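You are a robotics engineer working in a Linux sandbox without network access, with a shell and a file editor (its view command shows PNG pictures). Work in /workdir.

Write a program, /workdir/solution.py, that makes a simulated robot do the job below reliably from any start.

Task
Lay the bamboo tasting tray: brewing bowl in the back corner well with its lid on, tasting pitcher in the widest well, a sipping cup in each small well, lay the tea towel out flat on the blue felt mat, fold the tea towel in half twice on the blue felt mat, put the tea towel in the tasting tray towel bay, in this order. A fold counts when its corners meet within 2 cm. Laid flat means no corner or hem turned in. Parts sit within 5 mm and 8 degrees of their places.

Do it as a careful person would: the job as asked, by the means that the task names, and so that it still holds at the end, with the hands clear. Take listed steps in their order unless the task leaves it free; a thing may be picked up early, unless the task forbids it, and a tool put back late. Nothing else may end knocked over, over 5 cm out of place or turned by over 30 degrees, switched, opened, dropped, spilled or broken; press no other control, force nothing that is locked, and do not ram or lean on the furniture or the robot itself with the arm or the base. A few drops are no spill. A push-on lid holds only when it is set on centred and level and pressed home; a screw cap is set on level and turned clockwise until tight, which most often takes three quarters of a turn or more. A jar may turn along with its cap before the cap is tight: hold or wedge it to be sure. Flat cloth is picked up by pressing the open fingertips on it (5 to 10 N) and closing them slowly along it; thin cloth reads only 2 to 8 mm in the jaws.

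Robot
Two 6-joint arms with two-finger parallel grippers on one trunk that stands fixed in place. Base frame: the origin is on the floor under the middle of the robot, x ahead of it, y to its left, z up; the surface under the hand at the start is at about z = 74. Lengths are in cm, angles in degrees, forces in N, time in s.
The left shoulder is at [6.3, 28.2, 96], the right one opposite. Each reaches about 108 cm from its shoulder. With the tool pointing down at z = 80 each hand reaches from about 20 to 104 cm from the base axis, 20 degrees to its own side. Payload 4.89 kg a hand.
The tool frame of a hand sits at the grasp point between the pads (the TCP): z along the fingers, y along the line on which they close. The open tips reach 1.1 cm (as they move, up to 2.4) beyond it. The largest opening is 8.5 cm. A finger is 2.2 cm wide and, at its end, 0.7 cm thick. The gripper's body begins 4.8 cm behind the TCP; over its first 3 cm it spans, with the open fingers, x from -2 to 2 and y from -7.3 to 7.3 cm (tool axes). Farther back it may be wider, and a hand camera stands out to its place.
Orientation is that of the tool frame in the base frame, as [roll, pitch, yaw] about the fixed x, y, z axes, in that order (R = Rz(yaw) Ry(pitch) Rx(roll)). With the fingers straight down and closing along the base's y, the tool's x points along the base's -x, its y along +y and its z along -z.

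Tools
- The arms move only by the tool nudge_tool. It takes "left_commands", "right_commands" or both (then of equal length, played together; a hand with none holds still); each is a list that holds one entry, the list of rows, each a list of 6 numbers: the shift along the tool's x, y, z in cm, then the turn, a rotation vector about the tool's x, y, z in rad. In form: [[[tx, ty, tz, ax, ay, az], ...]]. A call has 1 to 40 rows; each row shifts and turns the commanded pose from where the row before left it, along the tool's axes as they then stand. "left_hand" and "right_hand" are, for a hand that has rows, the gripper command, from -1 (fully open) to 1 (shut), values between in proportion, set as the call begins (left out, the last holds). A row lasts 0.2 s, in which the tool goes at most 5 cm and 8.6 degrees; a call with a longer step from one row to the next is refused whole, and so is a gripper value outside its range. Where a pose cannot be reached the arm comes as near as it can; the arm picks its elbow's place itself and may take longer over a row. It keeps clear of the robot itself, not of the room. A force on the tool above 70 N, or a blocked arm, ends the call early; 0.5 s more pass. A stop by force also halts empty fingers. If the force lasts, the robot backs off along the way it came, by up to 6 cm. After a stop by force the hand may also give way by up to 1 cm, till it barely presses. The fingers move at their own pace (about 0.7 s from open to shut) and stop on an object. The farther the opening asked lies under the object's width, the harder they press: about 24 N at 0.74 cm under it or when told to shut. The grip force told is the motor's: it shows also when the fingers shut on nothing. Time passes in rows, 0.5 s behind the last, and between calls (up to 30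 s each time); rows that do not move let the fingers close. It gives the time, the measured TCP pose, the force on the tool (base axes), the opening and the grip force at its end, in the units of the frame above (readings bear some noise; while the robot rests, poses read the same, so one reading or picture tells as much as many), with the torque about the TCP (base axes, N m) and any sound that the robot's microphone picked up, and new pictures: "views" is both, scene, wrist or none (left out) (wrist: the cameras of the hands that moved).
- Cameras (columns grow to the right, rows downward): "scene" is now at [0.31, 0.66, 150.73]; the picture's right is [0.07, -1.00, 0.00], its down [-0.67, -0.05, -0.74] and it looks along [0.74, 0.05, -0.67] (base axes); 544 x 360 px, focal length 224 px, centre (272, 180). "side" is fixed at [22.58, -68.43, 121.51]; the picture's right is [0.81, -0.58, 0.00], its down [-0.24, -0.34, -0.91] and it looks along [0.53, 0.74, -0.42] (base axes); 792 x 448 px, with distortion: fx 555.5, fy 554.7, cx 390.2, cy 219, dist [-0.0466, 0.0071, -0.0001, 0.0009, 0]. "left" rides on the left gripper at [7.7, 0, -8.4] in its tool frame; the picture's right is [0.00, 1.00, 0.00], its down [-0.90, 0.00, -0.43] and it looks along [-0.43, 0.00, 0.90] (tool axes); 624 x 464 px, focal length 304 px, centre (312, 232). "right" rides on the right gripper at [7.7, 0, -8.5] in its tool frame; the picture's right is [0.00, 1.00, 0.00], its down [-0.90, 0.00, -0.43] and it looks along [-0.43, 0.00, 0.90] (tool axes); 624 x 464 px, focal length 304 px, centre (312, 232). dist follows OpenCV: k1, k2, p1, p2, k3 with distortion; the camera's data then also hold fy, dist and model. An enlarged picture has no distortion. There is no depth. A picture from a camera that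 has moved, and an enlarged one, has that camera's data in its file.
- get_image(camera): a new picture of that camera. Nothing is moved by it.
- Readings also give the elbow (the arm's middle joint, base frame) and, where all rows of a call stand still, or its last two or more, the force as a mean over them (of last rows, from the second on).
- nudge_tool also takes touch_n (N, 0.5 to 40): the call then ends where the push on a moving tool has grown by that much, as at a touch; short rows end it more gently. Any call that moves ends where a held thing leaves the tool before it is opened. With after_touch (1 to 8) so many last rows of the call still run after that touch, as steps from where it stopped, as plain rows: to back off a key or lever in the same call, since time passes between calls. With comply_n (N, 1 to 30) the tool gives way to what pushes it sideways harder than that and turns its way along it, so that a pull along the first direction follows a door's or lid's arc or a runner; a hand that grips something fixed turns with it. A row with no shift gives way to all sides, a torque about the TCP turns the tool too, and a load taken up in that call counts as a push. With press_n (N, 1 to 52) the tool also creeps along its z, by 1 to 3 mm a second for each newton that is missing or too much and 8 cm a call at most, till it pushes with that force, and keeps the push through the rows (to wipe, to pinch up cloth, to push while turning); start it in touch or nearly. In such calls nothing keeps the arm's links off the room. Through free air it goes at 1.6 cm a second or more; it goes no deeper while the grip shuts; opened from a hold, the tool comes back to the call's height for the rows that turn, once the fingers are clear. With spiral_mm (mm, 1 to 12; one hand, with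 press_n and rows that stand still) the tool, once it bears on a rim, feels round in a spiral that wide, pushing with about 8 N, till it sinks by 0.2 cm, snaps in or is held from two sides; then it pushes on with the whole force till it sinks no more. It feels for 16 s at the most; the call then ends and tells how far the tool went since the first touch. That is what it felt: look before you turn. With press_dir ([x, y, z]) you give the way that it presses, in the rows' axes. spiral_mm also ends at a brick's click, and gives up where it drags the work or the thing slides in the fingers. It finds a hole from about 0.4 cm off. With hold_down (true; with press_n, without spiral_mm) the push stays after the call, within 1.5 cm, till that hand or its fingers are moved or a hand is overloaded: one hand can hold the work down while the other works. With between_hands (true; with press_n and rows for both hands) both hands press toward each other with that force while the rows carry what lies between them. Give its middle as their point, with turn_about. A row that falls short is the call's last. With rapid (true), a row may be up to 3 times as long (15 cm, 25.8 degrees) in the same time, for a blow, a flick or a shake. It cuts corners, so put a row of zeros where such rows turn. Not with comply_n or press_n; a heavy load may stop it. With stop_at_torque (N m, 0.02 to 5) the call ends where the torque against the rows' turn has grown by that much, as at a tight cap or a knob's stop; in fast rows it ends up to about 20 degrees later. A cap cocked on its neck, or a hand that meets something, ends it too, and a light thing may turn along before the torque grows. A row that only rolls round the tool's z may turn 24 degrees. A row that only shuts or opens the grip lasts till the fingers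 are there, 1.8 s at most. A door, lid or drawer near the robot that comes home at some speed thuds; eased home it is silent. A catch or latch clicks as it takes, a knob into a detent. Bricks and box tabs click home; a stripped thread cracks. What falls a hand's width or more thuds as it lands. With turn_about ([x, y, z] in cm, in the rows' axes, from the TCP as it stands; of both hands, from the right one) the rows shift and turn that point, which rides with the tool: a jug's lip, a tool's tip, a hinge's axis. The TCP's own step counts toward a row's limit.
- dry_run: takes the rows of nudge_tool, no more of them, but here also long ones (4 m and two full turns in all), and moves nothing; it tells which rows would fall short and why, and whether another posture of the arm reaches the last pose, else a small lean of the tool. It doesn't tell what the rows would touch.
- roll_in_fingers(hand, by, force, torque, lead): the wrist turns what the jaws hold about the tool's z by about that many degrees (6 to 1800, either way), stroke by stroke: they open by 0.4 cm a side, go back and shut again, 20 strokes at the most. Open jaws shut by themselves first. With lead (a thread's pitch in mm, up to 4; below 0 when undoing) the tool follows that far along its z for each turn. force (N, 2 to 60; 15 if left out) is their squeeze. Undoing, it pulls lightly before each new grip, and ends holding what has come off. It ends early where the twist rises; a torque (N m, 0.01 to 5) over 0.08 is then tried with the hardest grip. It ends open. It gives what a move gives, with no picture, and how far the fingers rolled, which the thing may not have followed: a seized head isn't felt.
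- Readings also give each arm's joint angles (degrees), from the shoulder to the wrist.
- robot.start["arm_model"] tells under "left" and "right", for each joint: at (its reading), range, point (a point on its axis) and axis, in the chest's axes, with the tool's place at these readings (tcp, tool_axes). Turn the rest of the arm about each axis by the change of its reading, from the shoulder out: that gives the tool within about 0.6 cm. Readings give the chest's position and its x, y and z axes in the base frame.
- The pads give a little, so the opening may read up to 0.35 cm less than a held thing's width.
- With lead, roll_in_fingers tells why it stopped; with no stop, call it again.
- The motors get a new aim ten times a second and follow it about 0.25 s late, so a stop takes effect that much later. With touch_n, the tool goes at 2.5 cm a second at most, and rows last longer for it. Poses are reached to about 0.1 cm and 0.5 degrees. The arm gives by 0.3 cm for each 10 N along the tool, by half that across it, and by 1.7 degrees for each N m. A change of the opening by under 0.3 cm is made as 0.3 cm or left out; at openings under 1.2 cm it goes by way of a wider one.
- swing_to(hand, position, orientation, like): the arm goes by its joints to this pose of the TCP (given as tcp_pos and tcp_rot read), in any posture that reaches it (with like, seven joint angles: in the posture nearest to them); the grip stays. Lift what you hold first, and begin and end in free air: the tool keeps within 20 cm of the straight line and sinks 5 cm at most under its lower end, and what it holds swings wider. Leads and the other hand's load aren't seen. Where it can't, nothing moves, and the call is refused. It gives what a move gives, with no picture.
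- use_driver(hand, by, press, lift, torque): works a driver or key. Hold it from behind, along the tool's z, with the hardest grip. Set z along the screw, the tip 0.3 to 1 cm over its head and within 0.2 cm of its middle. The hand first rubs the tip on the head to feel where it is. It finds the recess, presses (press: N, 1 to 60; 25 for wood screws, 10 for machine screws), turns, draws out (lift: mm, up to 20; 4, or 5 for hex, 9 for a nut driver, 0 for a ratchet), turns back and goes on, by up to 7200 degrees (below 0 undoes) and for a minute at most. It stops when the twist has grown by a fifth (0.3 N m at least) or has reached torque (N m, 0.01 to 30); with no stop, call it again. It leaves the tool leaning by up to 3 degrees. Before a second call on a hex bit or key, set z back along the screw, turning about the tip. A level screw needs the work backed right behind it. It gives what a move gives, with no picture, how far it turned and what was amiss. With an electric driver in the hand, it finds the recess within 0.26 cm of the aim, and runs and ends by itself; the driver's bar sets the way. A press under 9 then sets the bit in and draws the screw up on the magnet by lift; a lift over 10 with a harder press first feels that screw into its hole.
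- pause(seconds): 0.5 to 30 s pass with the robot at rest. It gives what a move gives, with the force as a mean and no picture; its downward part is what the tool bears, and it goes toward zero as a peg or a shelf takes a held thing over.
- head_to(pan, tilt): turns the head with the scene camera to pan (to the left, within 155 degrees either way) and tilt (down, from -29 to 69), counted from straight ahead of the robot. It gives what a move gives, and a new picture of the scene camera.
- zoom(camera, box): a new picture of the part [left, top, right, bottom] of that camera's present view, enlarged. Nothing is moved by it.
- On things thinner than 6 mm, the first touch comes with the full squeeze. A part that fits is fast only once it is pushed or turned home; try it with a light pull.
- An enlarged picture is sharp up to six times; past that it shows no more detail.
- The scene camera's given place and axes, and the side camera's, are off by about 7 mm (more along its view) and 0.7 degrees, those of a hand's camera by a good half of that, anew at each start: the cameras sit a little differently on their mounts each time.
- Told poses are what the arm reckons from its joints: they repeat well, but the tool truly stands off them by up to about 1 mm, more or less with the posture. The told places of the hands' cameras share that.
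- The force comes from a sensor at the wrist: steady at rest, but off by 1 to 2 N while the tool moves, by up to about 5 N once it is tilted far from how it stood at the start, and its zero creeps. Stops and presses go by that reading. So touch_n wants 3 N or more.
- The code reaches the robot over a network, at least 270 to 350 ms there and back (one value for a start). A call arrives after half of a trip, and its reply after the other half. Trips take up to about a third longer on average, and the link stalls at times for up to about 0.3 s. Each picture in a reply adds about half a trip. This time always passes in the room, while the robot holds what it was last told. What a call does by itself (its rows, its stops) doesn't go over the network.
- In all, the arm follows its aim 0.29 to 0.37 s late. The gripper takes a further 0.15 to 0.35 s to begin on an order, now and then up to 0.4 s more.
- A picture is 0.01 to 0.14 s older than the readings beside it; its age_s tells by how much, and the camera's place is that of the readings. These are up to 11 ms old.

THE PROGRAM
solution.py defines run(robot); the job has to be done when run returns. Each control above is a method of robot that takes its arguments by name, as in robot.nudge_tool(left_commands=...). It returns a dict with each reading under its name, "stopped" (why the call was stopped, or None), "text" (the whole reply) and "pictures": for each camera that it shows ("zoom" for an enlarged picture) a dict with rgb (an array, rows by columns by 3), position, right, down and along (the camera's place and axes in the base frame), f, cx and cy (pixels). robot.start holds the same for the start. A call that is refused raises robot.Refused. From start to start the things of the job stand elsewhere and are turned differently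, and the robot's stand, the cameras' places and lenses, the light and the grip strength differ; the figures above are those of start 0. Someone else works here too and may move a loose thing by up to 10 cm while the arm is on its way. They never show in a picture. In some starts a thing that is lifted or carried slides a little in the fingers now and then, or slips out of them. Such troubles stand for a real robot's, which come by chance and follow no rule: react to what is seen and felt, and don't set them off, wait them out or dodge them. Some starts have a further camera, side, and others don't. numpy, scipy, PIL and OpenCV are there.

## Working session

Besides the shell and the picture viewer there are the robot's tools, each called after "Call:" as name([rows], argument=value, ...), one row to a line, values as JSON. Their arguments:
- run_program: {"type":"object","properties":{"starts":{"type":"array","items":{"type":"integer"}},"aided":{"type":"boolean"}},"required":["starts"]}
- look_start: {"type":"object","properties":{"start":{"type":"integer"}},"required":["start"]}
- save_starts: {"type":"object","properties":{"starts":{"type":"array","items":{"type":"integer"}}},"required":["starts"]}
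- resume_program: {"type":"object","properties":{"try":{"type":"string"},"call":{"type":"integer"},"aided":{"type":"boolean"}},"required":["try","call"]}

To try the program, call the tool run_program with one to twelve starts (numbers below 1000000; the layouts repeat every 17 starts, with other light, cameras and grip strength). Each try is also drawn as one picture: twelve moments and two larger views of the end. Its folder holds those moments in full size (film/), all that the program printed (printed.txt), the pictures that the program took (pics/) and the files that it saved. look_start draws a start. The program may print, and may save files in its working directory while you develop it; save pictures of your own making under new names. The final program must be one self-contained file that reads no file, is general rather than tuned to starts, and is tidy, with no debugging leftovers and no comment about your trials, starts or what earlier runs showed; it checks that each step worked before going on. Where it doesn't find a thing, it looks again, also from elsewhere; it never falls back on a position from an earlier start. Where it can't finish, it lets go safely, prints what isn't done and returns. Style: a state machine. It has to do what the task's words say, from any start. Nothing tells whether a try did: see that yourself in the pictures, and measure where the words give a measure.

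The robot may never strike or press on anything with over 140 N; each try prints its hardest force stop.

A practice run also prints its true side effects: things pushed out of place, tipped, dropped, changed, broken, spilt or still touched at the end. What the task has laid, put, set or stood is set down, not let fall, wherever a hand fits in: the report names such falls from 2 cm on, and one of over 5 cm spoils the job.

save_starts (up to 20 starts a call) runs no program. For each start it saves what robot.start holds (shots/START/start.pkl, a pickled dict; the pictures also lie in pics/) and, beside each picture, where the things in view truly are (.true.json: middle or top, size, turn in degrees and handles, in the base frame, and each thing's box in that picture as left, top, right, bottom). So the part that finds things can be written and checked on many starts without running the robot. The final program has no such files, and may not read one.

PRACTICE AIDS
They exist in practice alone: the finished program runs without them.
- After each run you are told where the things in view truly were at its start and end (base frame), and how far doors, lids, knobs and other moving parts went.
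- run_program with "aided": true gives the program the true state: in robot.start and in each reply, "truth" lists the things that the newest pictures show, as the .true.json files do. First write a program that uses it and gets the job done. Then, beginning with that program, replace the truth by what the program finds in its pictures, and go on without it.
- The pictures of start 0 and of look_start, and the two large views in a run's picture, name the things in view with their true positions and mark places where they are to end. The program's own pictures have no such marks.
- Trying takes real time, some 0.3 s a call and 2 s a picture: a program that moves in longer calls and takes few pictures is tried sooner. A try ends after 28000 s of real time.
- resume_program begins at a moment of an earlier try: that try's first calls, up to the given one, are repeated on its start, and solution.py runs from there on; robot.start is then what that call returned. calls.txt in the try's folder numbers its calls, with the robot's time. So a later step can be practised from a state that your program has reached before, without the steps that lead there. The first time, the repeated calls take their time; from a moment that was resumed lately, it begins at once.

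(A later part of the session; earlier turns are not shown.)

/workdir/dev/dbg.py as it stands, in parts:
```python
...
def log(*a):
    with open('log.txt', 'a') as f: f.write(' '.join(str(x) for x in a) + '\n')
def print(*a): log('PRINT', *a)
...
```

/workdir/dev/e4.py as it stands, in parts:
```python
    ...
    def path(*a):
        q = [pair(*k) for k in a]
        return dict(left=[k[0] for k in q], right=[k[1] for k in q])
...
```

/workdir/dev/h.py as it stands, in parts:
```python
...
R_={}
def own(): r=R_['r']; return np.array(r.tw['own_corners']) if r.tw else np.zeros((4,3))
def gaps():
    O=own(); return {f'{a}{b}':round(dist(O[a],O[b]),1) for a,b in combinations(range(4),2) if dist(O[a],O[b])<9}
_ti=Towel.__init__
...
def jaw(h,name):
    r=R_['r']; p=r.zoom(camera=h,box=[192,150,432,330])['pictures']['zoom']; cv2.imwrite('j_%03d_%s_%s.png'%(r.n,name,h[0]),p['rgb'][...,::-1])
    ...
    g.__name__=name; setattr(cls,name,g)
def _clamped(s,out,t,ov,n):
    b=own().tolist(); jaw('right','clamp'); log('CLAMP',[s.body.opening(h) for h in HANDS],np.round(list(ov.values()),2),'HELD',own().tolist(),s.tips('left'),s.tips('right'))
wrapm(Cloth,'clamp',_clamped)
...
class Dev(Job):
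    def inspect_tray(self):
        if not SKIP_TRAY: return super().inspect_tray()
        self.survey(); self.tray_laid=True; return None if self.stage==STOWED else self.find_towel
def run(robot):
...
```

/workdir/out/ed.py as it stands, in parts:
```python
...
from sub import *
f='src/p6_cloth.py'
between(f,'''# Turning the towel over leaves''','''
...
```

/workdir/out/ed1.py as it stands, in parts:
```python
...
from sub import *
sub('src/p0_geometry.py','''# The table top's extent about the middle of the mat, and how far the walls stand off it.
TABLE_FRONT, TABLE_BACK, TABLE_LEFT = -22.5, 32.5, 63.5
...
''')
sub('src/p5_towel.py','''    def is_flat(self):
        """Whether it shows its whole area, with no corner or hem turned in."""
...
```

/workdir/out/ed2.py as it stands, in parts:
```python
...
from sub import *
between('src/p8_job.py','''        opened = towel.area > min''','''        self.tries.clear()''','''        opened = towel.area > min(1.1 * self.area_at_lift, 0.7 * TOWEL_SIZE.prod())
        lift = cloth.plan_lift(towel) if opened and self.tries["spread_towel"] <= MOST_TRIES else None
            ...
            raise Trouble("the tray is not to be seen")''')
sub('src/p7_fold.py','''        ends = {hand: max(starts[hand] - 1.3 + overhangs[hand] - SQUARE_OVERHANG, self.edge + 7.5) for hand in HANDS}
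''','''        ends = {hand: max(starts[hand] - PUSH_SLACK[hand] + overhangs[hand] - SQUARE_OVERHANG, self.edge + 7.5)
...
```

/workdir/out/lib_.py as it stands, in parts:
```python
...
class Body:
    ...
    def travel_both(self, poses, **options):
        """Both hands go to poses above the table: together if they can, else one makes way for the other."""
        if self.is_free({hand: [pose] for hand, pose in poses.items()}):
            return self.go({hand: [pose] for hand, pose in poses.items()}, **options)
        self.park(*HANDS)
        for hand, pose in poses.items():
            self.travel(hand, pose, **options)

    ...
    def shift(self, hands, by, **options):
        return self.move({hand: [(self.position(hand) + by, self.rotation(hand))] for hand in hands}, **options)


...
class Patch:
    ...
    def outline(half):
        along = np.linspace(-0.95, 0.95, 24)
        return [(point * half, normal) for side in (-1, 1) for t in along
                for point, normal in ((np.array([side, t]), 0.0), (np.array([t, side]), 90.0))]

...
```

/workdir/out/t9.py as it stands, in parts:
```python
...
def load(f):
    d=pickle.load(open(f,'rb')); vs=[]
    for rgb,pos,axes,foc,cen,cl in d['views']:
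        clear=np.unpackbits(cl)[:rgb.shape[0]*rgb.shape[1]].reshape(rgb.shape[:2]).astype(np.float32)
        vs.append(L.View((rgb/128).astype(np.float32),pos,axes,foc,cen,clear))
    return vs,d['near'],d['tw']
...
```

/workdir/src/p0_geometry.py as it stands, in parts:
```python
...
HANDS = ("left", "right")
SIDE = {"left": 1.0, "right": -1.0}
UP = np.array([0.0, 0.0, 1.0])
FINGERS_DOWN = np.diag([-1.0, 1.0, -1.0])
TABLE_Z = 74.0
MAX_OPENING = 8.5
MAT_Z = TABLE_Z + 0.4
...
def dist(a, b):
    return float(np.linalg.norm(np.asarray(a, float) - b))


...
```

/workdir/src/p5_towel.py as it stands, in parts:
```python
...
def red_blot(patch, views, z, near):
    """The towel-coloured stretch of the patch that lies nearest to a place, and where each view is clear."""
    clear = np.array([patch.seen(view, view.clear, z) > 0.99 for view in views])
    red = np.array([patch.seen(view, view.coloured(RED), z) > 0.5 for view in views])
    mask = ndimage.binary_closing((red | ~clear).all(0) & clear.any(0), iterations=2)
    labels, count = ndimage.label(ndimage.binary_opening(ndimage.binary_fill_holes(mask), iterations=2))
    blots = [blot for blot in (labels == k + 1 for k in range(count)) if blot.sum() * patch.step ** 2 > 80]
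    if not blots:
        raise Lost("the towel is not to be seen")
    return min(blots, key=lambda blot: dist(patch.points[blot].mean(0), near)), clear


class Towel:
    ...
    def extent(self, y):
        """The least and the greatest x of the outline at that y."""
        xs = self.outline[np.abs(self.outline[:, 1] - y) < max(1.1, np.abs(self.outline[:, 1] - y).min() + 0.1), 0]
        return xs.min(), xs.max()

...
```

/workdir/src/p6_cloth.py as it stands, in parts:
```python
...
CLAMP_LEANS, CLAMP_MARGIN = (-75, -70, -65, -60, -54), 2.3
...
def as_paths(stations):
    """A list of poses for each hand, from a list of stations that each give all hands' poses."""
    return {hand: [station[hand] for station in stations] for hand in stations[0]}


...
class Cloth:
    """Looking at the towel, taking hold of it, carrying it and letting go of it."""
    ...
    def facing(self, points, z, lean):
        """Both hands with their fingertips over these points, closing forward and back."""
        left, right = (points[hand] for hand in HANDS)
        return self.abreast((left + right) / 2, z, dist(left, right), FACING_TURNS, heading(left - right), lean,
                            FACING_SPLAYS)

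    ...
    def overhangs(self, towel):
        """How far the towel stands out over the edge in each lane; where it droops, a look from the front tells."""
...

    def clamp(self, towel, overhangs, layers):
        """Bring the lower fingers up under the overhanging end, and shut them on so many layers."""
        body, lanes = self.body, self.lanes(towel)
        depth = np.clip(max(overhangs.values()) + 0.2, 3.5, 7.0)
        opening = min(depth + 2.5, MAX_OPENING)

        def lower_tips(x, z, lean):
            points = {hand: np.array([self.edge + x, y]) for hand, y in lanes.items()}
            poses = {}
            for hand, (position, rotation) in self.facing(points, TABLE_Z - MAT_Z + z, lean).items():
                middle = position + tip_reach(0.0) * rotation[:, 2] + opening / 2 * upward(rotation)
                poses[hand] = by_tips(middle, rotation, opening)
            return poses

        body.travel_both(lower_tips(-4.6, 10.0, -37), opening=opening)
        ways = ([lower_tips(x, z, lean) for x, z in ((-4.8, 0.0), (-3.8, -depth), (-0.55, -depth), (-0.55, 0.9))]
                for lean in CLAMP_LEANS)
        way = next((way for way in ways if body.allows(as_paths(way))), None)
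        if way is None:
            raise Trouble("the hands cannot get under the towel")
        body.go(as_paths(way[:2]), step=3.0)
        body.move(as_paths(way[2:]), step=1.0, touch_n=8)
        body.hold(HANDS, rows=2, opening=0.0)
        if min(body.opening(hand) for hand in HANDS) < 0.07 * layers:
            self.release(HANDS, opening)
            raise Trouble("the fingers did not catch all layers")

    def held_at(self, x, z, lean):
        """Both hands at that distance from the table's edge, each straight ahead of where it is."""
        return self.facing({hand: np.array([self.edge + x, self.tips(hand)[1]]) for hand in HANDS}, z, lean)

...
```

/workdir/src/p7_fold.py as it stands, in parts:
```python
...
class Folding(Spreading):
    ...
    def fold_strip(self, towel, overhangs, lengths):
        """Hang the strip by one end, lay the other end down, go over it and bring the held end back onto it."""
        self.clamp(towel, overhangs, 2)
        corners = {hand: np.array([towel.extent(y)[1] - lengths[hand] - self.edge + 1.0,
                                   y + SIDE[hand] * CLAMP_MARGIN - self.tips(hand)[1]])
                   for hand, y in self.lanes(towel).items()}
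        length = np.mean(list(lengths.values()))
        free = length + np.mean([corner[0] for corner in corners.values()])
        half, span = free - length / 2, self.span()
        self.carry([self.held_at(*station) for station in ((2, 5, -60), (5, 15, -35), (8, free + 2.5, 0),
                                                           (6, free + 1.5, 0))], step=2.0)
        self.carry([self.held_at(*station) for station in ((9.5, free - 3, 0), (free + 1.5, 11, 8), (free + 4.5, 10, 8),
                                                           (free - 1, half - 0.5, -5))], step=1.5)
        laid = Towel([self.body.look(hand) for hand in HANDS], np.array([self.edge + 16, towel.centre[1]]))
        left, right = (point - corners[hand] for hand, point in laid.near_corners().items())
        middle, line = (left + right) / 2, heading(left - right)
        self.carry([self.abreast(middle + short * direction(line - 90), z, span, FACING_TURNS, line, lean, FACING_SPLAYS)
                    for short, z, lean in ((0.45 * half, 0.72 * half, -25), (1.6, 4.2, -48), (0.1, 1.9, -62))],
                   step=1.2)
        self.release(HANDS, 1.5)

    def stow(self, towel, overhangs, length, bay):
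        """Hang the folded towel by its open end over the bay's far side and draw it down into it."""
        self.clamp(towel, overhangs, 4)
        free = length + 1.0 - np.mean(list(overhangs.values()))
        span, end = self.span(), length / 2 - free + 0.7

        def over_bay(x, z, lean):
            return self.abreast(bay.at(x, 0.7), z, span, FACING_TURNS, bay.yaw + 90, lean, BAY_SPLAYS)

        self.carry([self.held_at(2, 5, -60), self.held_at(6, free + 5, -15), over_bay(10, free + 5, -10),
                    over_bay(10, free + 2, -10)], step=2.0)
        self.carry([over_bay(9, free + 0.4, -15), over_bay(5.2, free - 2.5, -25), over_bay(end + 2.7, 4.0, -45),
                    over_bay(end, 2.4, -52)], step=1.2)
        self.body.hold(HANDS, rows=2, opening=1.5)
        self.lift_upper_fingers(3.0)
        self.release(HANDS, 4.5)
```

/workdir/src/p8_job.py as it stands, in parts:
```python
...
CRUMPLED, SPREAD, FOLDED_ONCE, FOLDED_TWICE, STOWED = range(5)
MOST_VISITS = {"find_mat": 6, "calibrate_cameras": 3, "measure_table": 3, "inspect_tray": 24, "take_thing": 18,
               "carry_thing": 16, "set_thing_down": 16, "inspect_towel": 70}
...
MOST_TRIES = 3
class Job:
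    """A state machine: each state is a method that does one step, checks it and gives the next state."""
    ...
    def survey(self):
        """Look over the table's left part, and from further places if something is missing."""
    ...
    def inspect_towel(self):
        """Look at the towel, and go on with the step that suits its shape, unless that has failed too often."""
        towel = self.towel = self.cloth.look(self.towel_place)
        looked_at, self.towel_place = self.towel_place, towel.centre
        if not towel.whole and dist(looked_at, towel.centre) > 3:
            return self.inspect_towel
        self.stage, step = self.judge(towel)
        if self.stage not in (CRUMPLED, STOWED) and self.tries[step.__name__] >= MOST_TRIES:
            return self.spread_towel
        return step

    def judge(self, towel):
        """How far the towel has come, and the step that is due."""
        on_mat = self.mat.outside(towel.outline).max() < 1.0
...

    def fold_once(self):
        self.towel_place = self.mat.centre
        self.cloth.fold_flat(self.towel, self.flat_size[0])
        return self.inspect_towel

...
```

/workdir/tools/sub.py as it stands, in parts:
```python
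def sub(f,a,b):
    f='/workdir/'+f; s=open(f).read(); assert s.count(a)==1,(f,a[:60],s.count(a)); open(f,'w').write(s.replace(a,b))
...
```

View /workdir/out/m.png

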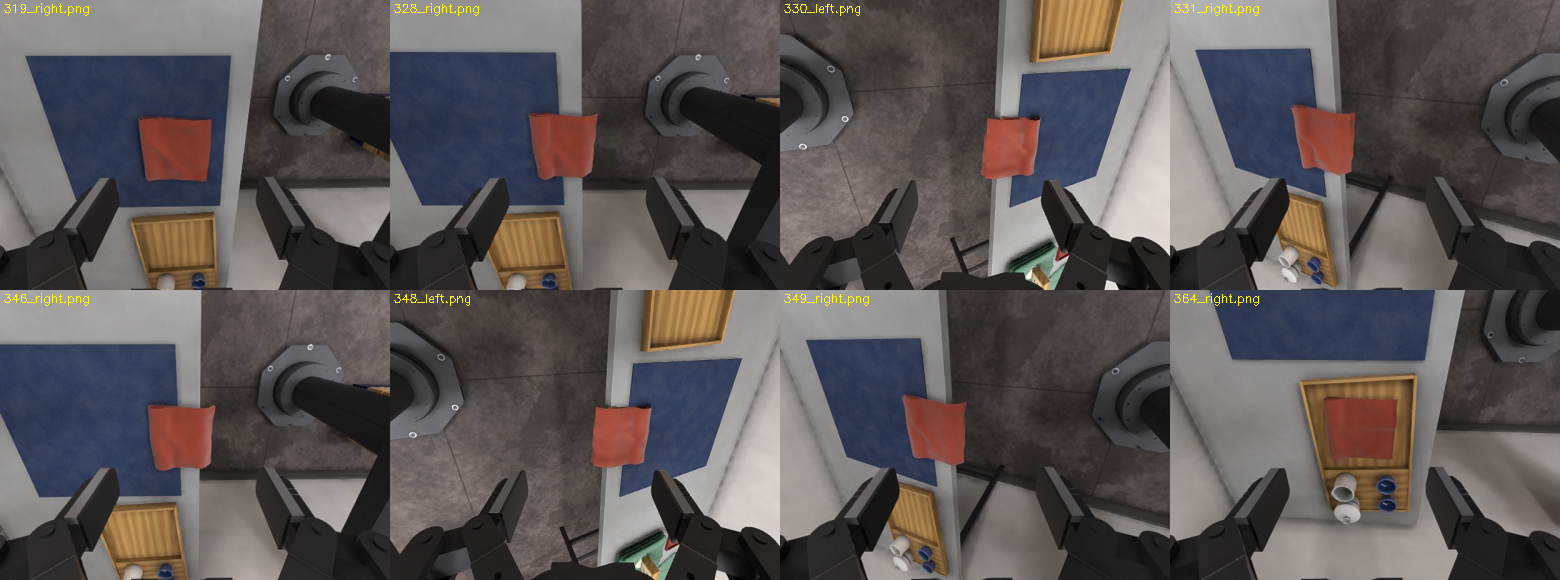

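```bash
cd /workdir && cat > out/t33.py <<'E'
import sys,re,glob,ast,numpy as np
from itertools import combinations
for run in sys.argv[1:]:
  for d in sorted(glob.glob(f'/workdir/runs/{run}_start*'),key=lambda d:int(d.split('start')[1])):
    try: L=open(d+'/log.txt').read().replace('np.float64','').split('\n')
    except OSError: continue
    out=[];on=False
    for l in L:
        m=re.match(r'LOOK \d+ (\w+) area (\d+) \[.*?\] \S+ \[\s*([\d.]+)\s+([\d.]+)\s*\] fill (\S+) (\w+) max (\S+) (\S+) (\S+) \{.*\} (\[\[.*\]\])',l)
        if m:
            st=m[1]; O=np.array(ast.literal_eval(m[10])); g=max(np.linalg.norm(a-b) for a,b in combinations(O,2))
            if st=='push_square': on=True
            if on: out.append(f'{st[:4]} z{float(m[9])-74.4:.1f} g{g:.1f}')
            if st=='spread_towel': on=False
        elif on and l.startswith('OVER'):
            m=re.match(r'OVER \[(.*?)\] top \[(.*?)\] far \[(.*?)\]',l); out.append('o'+'/'.join(','.join('%.1f'%float(x) for x in g.split()) for g in m.groups()))
        elif on and l.startswith('CLAMP'): out.append('c'+l[6:l.index(']')+1].replace(' ',''))
        elif on and l.startswith('PRINT st'): out.append('MISS')
    print(run,d.split('start')[1],' '.join(out)[:200])
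E
python3 out/t33.py 037 038 039
```

```text
037 73 push z1.3 g0.5 o3.2,3.9/1.2,2.2/4.2,4.7 stow z2.1 g1.5 c[0.35,0.45]
037 74 push z1.9 g2.2 o4.0,3.9/1.7,2.5/4.7,4.3 stow z2.1 g2.2 c[0.4,0.4] insp z2.5 g2.0 spre z2.5 g2.0
037 75 push z2.2 g1.2 o3.6,3.9/1.8,2.0/4.5,4.8 stow z2.2 g1.3 MISS o3.7,3.9/1.1,1.6/4.6,4.8 stow z2.1 g1.2 c[0.38,0.38]
037 76 push z2.2 g1.2 o3.7,4.0/1.2,1.8/4.6,5.1 stow z2.1 g1.3 c[0.36,0.4]
037 77 push z2.1 g1.5 o3.9,3.9/1.0,1.4/5.1,5.0 stow z1.9 g1.6 c[0.4,0.43] insp z2.4 g1.3 spre z2.4 g1.3
037 78 push z1.5 g1.1 o3.6,3.2/1.6,2.3/3.8,3.9 stow z2.4 g1.1 c[0.41,0.41]
037 79 push z2.1 g1.6 o4.3,4.1/2.1,2.7/4.8,4.1 stow z2.1 g1.9 c[0.39,0.44] insp z2.5 g1.3 spre z2.5 g1.3
037 80 push z1.9 g1.0 o3.8,3.7/2.1,2.2/4.4,4.8 stow z2.2 g1.2 c[0.38,0.45]
037 81 push z2.4 g2.5 o3.5,4.5/2.2,2.0/3.8,4.9 stow z1.9 g2.8 c[0.39,0.43] insp z2.3 g2.5 spre z2.3 g2.5
037 82 push z2.2 g1.4 o3.8,4.0/1.2,1.7/4.8,4.6 stow z2.1 g1.4 c[0.4,0.4] insp z2.4 g1.4 spre z2.4 g1.4
037 83 push z2.2 g1.4 o3.9,4.2/1.0,1.8/4.9,5.4 stow z2.1 g1.6 c[0.35,0.41] insp z2.2 g1.5 spre z2.2 g1.5
037 84 push z2.1 g0.9 o3.8,4.0/1.6,2.0/4.6,4.5 stow z2.1 g1.1 c[0.41,0.41] insp z2.4 g1.1 spre z2.4 g1.1
038 85 push z2.0 g2.8 o3.3,3.7/2.4,2.6/3.9,4.5 stow z2.4 g3.0 c[0.41,0.44] insp z5.9 g3.1
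038 86 push z2.0 g1.1 o3.7,3.8/1.7,2.4/4.5,4.9 stow z2.3 g1.2 c[0.41,0.41] spre z6.3 g1.3
038 87 push z1.5 g1.2 spre z3.2 g1.2
038 88 push z2.1 g1.1 o3.0,3.6/2.3,2.8/3.9,4.1 push z2.4 g1.3 o4.2,4.3/1.4,2.4/5.5,5.6 stow z2.2 g1.3 c[0.41,0.44] insp z2.5 g1.1
038 89 push z2.3 g1.4 o3.8,3.9/2.4,2.6/4.3,4.5 stow z2.3 g1.4 c[0.38,0.38] insp z5.7 g1.4
038 90 push z2.1 g1.1 o4.1,3.8/1.2,1.9/5.1,4.5 stow z2.2 g1.1 c[1.0,0.4] insp z6.3 g1.0
038 91 push z1.4 g1.0 o3.8,4.1/1.7,2.6/4.6,4.2 stow z2.1 g1.3 c[0.38,0.38] insp z2.2 g1.2
038 92 push z2.2 g1.2 o4.4,3.6/1.4,2.0/5.2,4.3 stow z2.3 g1.3 c[0.96,0.4] spre z4.9 g1.2
038 93 push z1.8 g1.1 o4.5,3.7/1.4,2.0/5.5,4.6 stow z2.3 g1.2 c[0.43,0.41] spre z6.3 g2.5 push z2.0 g1.4 o3.7,4.1/2.7,2.9/4.4,4.6 stow z2.2 g1.4 c[0.41,0.41] MISS insp z5.3 g1.4 spre z5.3 g1.4
038 94 push z1.9 g0.9 o3.9,3.9/2.3,2.5/4.4,4.8 stow z2.2 g1.1 c[0.4,0.43] insp z3.7 g0.8
038 95 push z2.0 g1.0 o3.6,3.7/1.5,2.2/4.6,4.5 stow z2.2 g1.0 c[0.4,0.4] insp z3.6 g0.8
038 96 push z1.6 g1.1 o3.9,3.8/1.0,1.3/5.0,3.1 stow z2.2 g1.9 MISS o3.4,3.9/0.9,1.2/5.0,3.2 stow z2.2 g1.8 MISS o3.9,4.0/0.8,1.1/4.9,3.2 stow z2.1 g1.9 MISS o3.8,3.9/0.9,1.1/5.0,3.3 spre z2.1 g1.6
039 0 push z1.7 g2.4 o3.9,3.9/2.3,2.5/4.5,5.0 stow z2.2 g2.5 c[0.41,0.49] insp z2.5 g2.2 insp z2.5 g2.2 insp z2.5 g2.2 insp z2.5 g2.2 insp z2.5 g2.2 insp z2.5 g2.2 insp z2.5 g2.2 insp z2.5 g2.2 insp z2.5 g2
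039 1 push z2.2 g2.7 o3.9,3.8/1.9,2.4/4.6,4.8 stow z2.5 g2.8 c[0.41,0.48] insp z2.5 g2.3 insp z2.5 g2.3 insp z2.5 g2.3 insp z2.5 g2.3 insp z2.5 g2.3 insp z2.5 g2.3 insp z2.5 g2.3 insp z2.5 g2.3 insp z2.5 g2
039 2 push z1.5 g1.0 o3.8,4.1/1.4,1.5/4.8,4.7 stow z2.1 g1.2 c[0.39,0.43] spre z4.1 g3.3
039 3 push z1.3 g1.0 o3.9,4.1/1.1,1.2/4.6,5.0 stow z1.4 g1.8 c[0.36,0.36] insp z2.8 g19.1 insp z2.8 g19.1 insp z2.8 g19.1 insp z2.8 g19.1 insp z2.8 g19.1 insp z2.8 g19.1 insp z2.8 g19.1 insp z2.8 g19.1 insp
039 4 
039 5 push z2.1 g1.7 o2.6,3.5/2.1,2.9/3.1,4.3 push z2.3 g1.5 o4.1,4.4/2.2,2.1/5.0,5.5 stow z2.3 g1.5 c[0.45,1.04] spre z5.1 g3.1
039 6 push z2.3 g3.0 o3.7,3.6/1.7,2.3/4.6,4.4 stow z2.3 g2.9 c[0.36,0.41] insp z2.6 g2.6 insp z2.6 g2.6 insp z2.6 g2.6 insp z2.6 g2.6 insp z2.6 g2.6 insp z2.6 g2.6 insp z2.6 g2.6 insp z2.6 g2.6 insp z2.6 g2
039 7 push z2.7 g15.1 o4.7,4.4/3.1,2.0/4.6,5.0 stow z2.6 g14.6 c[0.32,0.32] insp z2.9 g16.4 insp z2.9 g16.4 insp z2.9 g16.4 insp z2.9 g16.4 insp z2.9 g16.4 insp z2.9 g16.4 insp z2.9 g16.4 insp z2.9 g16.4 in
039 8 push z1.8 g0.9 o3.6,3.8/2.1,2.5/4.4,4.8 stow z2.3 g1.2 c[0.4,0.43] insp z2.4 g0.9 insp z2.4 g0.9 insp z2.4 g0.9 insp z2.4 g0.9 insp z2.4 g0.9 insp z2.4 g0.9 insp z2.4 g0.9 insp z2.4 g0.9 insp z2.4 g0.
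039 9 push z1.6 g1.8 o2.5,4.1/2.1,2.9/3.3,3.5 push z1.8 g1.8 o3.6,4.0/1.3,2.3/4.6,4.1 stow z1.9 g2.0 c[0.37,0.39] insp z1.7 g1.6 insp z1.7 g1.6 insp z1.7 g1.6 insp z1.7 g1.6 insp z1.7 g1.6 insp z1.7 g1.6 in
039 10 push z2.2 g1.2 o4.0,4.1/2.0,2.8/4.7,4.8 stow z2.3 g1.4 c[0.4,0.4] insp z2.4 g1.1 insp z2.4 g1.1 insp z2.4 g1.1 insp z2.4 g1.1 insp z2.4 g1.1 insp z2.4 g1.1 insp z2.4 g1.1 insp z2.4 g1.1 insp z2.4 g1.1
039 11 push z1.6 g0.8 o3.9,4.0/1.1,1.4/4.8,5.4 stow z2.4 g1.2 c[0.39,0.43] insp z2.3 g1.2 insp z2.3 g1.2 insp z2.3 g1.2 insp z2.3 g1.2 insp z2.3 g1.2 insp z2.3 g1.2 insp z2.3 g1.2 insp z2.3 g1.2 insp z2.3 g1
```

```bash
cd /workdir && for d in runs/037_start75 runs/038_start96; do grep -B7 "PRINT stow_square" $d/log.txt | grep -v "tw \[" | cut -c1-230 | head -12; echo; done; grep -h "^CLAMP" runs/03[5789]_start*/log.txt | sed 's/CLAMP \(\[[^]]*\]\).*/\1/' | tr -d '[]' | tr ',' '\n' | awk '{printf "%.2f\n",$1}' | sort -n | uniq -c | tr '\n' ';'
```

```text
  [275 t=615.0 1398s n=2 ] l [57.13, 1.24, 78.54] F[0.4, 3.6, -0.8] w=0.26 g=27.2 r [57.11, -10.29, 78.48] F[1.3, 0.2, 1.9] w=0.45 g=27.8 
  [276 t=617.3 1405s n=2 ] l [57.13, 1.25, 78.54] F[0.4, 3.6, -0.6] w=6.66 g=0.1 r [57.11, -10.29, 78.48] F[1.6, 0.5, 1.5] w=6.59 g=0.0 
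  [277 t=621.0 1416s n=13 ] l [51.75, 1.27, 87.53] F[0.4, 4.0, -1.1] w=6.66 g=0.0 r [51.74, -10.26, 87.51] F[1.5, 0.8, 1.8] w=6.59 g=0.0 
PRINT stow_square: the fingers did not catch all layers

  [413 t=945.1 2311s n=2 ] l [57.13, -1.06, 78.52] F[1.4, 0.4, -1.4] w=0.19 g=43.0 r [57.18, -11.74, 78.53] F[1.7, 2.5, 0.5] w=0.24 g=42.6 
  [414 t=947.4 2320s n=2 ] l [57.13, -1.06, 78.51] F[1.4, 1.0, -1.4] w=6.6 g=0.0 r [57.18, -11.74, 78.52] F[1.6, 2.4, 0.7] w=6.65 g=0.0 
  [415 t=951.0 2333s n=13 ] l [51.69, -1.13, 87.5] F[1.1, 0.3, -0.9] w=6.6 g=0.1 r [51.8, -11.8, 87.51] F[2.0, 2.2, 0.7] w=6.65 g=0.0 
PRINT stow_square: the fingers did not catch all layers
--
  [430 t=976.9 2379s n=2 ] l [57.17, -1.38, 78.53] F[1.3, 0.6, -1.5] w=0.31 g=42.8 r [57.16, -11.72, 78.52] F[1.5, 2.5, 0.1] w=0.24 g=43.0 
  [431 t=979.2 2388s n=2 ] l [57.17, -1.38, 78.53] F[1.5, 0.6, -1.5] w=6.65 g=0.0 r [57.16, -11.72, 78.52] F[1.7, 2.3, 0.6] w=6.67 g=0.0 
  [432 t=982.8 2401s n=13 ] l [51.77, -1.39, 87.53] F[1.4, 0.8, -1.8] w=6.65 g=0.0 r [51.77, -11.79, 87.5] F[1.9, 2.3, 0.7] w=6.67 g=0.1 
PRINT stow_square: the fingers did not catch all layers
--
  [447 t=1008.7 2445s n=2 ] l [57.18, -1.22, 78.56] F[1.2, 0.4, -1.6] w=0.24 g=42.4 r [57.13, -11.67, 78.54] F[1.6, 2.4, 0.8] w=0.17 g=43.2 
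  [448 t=1010.9 2454s n=2 ] l [57.17, -1.22, 78.56] F[1.1, 0.8, -1.0] w=6.77 g=0.1 r [57.12, -11.67, 78.55] F[1.6, 2.4, 0.7] w=6.72 g=0.1 

      1 0.16;      1 0.20;     25 0.23;     32 0.24;     15 0.25;      6 0.26;      4 0.27;      3 0.28;     10 0.29;      1 0.31;      3 0.32;      5 0.35;      7 0.36;      2 0.37;      7 0.38;      8 0.39;     17 0.40;     21 0.41;     11 0.43;      3 0.44;      3 0.45;      1 0.48;      1 0.49;      1 0.96;      1 1.00;      1 1.04;
```

```bash
cd /workdir && cat > out/t34.py <<'E'
import sys,json,cv2,numpy as np
ims=[]
for f in sys.argv[1:]:
    j=json.load(open(f+'.json')); im=cv2.imread(f+'.png')
    c=j.get('camera',j); pos=np.array(c['position']); A=np.array([c['right'],c['down'],c['along']])
    Y,Z=np.meshgrid(np.arange(6,-18,-.04),np.arange(80,67,-.04)); P=np.stack([np.full_like(Y,58.5),Y,Z],-1)
    L=(P-pos)@A.T; u=(c['cx']+c['f']*L[...,0]/L[...,2]).astype('f4'); v=(c['cy']+c['f']*L[...,1]/L[...,2]).astype('f4')
    o=cv2.remap(im,u,v,cv2.INTER_CUBIC)
    for z in range(68,80): cv2.putText(o,str(z),(2,int((80-z)/.04)+4),0,.4,(0,255,255),1)
    cv2.putText(o,f[-24:]+str(pos.round()),(40,14),0,.5,(0,255,255),1); ims.append(o)
cv2.imwrite('out/m.png',np.vstack([np.hstack(ims[i:i+2]) for i in range(0,len(ims),2)]))
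E
cat runs/040_start104/pics/330_left.json | head -c 600; R=runs/040_start; python3 out/t34.py ${R}104/pics/330_left ${R}104/pics/331_right ${R}106/pics/321_left ${R}106/pics/322_right ${R}100/pics/327_left ${R}100/pics/328_right
```

```text
{"position": [38.04, 14.85, 106.08], "right": [0.9062, -0.0021, 0.4228], "down": [-0.1816, -0.9049, 0.3849], "along": [0.3818, -0.4255, -0.8204], "f": 304.3, "cx": 312.0, "cy": 232.0, "age_s": 0.028}
```

View /workdir/out/m.png

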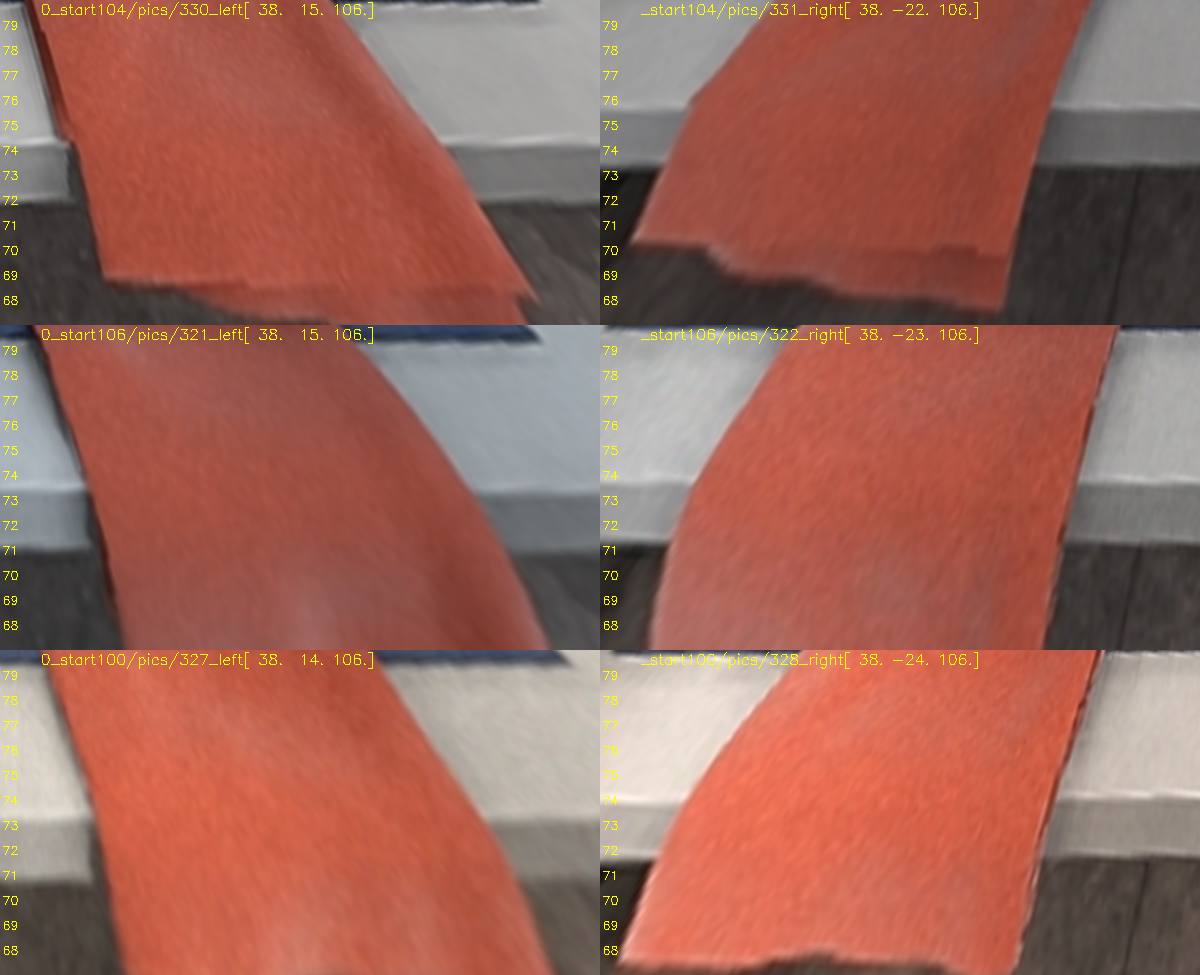

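```bash
cd /workdir && python3 - <<'E'
import sys; sys.path.insert(0,'tools')
from sub import *
f='src/p6_cloth.py'
sub(f,'''    def clamp(self, towel, overhangs, layers):
        """Bring the lower fingers up under the overhanging end, and shut them on so many layers."""
        body, lanes = self.body, self.lanes(towel)
        depth = np.clip(max(overhangs.values()) + 0.2, 3.5, 7.0)
        opening = min(depth + 2.5, MAX_OPENING)
''','''    def clamp(self, towel, depth, layers):
        """Bring the lower fingers up under the overhanging end from that depth, and shut them on so many layers."""
        body, lanes = self.body, self.lanes(towel)
        depth = np.clip(depth, 3.5, 6.2)
        opening = depth + 2.3
        scoop = [(0.8, -depth), (0.6, -TABLE_THICKNESS - 0.9)] if layers > 2 else [(-0.55, -depth)]
        places = [(-4.8, 0.0), (-3.8, -depth), *scoop, (-0.55, -TABLE_THICKNESS - 0.3), (-0.55, 0.9)]
''')
sub(f,'''        ways = ([lower_tips(x, z, lean) for x, z in ((-4.8, 0.0), (-3.8, -depth), (-0.55, -depth), (-0.55, 0.9))]
                for lean in CLAMP_LEANS)
''','''        ways = ([lower_tips(x, z, lean) for x, z in places] for lean in CLAMP_LEANS)
''')
sub(f,'''    def held_at(self, x, z, lean):''','''    def draw_back(self, towel):
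        """Pin the overhanging towel under the shut fingertips and slide it back onto the mat."""
        body, points = self.body, {}
        for hand in HANDS:
            y = towel.centre[1] + 3.5 * SIDE[hand]
            points[hand] = np.array([np.clip(towel.extent(y)[1] - 3, self.edge + 2, self.edge + 6.5), y])
        body.travel_both(self.facing(points, 4.0, 0.0), opening=0.0, settle=2)
        body.move(as_paths([self.facing(points, -0.4, 0.0)]), step=0.5, touch_n=3)
        body.shift(HANDS, np.array([14.0, 0.0, 0.0]), step=0.5, press_n=3)
        body.shift(HANDS, 6 * UP, step=1.5)

    def held_at(self, x, z, lean):''')
sub('src/p0_geometry.py',"TABLE_Z = 74.0\n","TABLE_Z, TABLE_THICKNESS = 74.0, 2.4\n")
f='src/p7_fold.py'
sub(f,"self.clamp(towel, overhangs, 2)","self.clamp(towel, max(overhangs.values()) + 0.2, 2)")
sub(f,"self.clamp(towel, overhangs, 4)","self.clamp(towel, max(overhangs.values()) + 1.5, 4)")
f='src/p8_job.py'
sub(f,'''        if self.stage not in (CRUMPLED, STOWED) and self.tries[step.__name__] >= MOST_TRIES:
            return self.spread_towel
        return step
''','''        if self.stage not in (CRUMPLED, STOWED) and self.tries[step.__name__] >= MOST_TRIES:
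            step = self.spread_towel
        if step == self.spread_towel and towel.outline[:, 0].min() < self.cloth.edge + 0.5:
            return self.draw_back
        return step
''')
sub(f,'''    def fold_once(self):''','''    def draw_back(self):
        self.towel_place = self.towel.centre + (12, 0)
        self.cloth.draw_back(self.towel)
        return self.inspect_towel

    def fold_once(self):''')
f='src/p5_towel.py'
sub(f,'''    blots = [blot for blot in (labels == k + 1 for k in range(count)) if blot.sum() * patch.step ** 2 > 80]
''','''    blots = [blot for blot in (labels == k + 1 for k in range(count))
             if blot.sum() * patch.step ** 2 > 80 and dist(patch.points[blot].mean(0), near) < 42]
''')
E
python3 - <<'E'
import re
s=open('/workdir/dev/h.py').read()
s=s.replace("for a,b in combinations(range(4),2) if dist(O[a],O[b])<9}","for a,b in combinations(range(4),2) if dist(O[a],O[b])<(9 if R_['j'].visits['fold_again']==0 else 99)}")
s=s.replace("def _clamped(s,out,t,ov,n):\n    b=own().tolist(); jaw('right','clamp'); log('CLAMP',[s.body.opening(h) for h in HANDS],np.round(list(ov.values()),2),","def _clamped(s,out,t,ov,n):\n    b=own().tolist(); jaw('right','clamp'); n>2 and jaw('left','clamp'); log('CLAMP',[s.body.opening(h) for h in HANDS],np.round(ov,2),")
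s=s.replace("        self.survey(); self.tray_laid=True; return None if self.stage==STOWED else self.find_towel","        if self.stage==STOWED: return None\n        self.survey(); self.tray_laid=True; return self.find_towel")
open('/workdir/dev/h.py','w').write(s)
E
cat > dev/x.py <<'E'
SKIP_TRAY=True
MOST_VISITS.update(spread_towel=3)
def side(name):
    r=R_['r']
    for h in HANDS:
        p=r.get_image(camera=h)['pictures'][h]; cv2.imwrite('s_%03d_%s_%s.png'%(r.n,name,h[0]),p['rgb'][...,::-1])
def variant(v,j):
    twice=v%2==1; log('VARIANT','twice' if twice else 'once')
    jd=Job.judge
    def judge(s,t):
        st,step=jd(s,t)
        if twice and st==SPREAD and s.visits['spread_towel']==1: return CRUMPLED,s.spread_towel
        if st==STOWED and not s.visits['x']: pass
        return st,step
    Job.judge=judge
    cl=Cloth.clamp
    def clamp(s,t,d,n):
        b=s.body; mv=b.move
        def move(paths,**k):
            if n>2 and k.get('touch_n')==8:
                side('a'); out=mv({h:p[:-1] for h,p in paths.items()},**k); side('b'); out2=mv({h:p[-1:] for h,p in paths.items()},**k); side('c'); log('NOTE','stop' if out or out2 else '-'); return out2
            return mv(paths,**k)
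        b.move=move
        try: return cl(s,t,d,n)
        finally: del b.move
    Cloth.clamp=clamp
E
tools/exp.sh dev/h.py dev/x.py
```

```text
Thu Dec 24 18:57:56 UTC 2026
```

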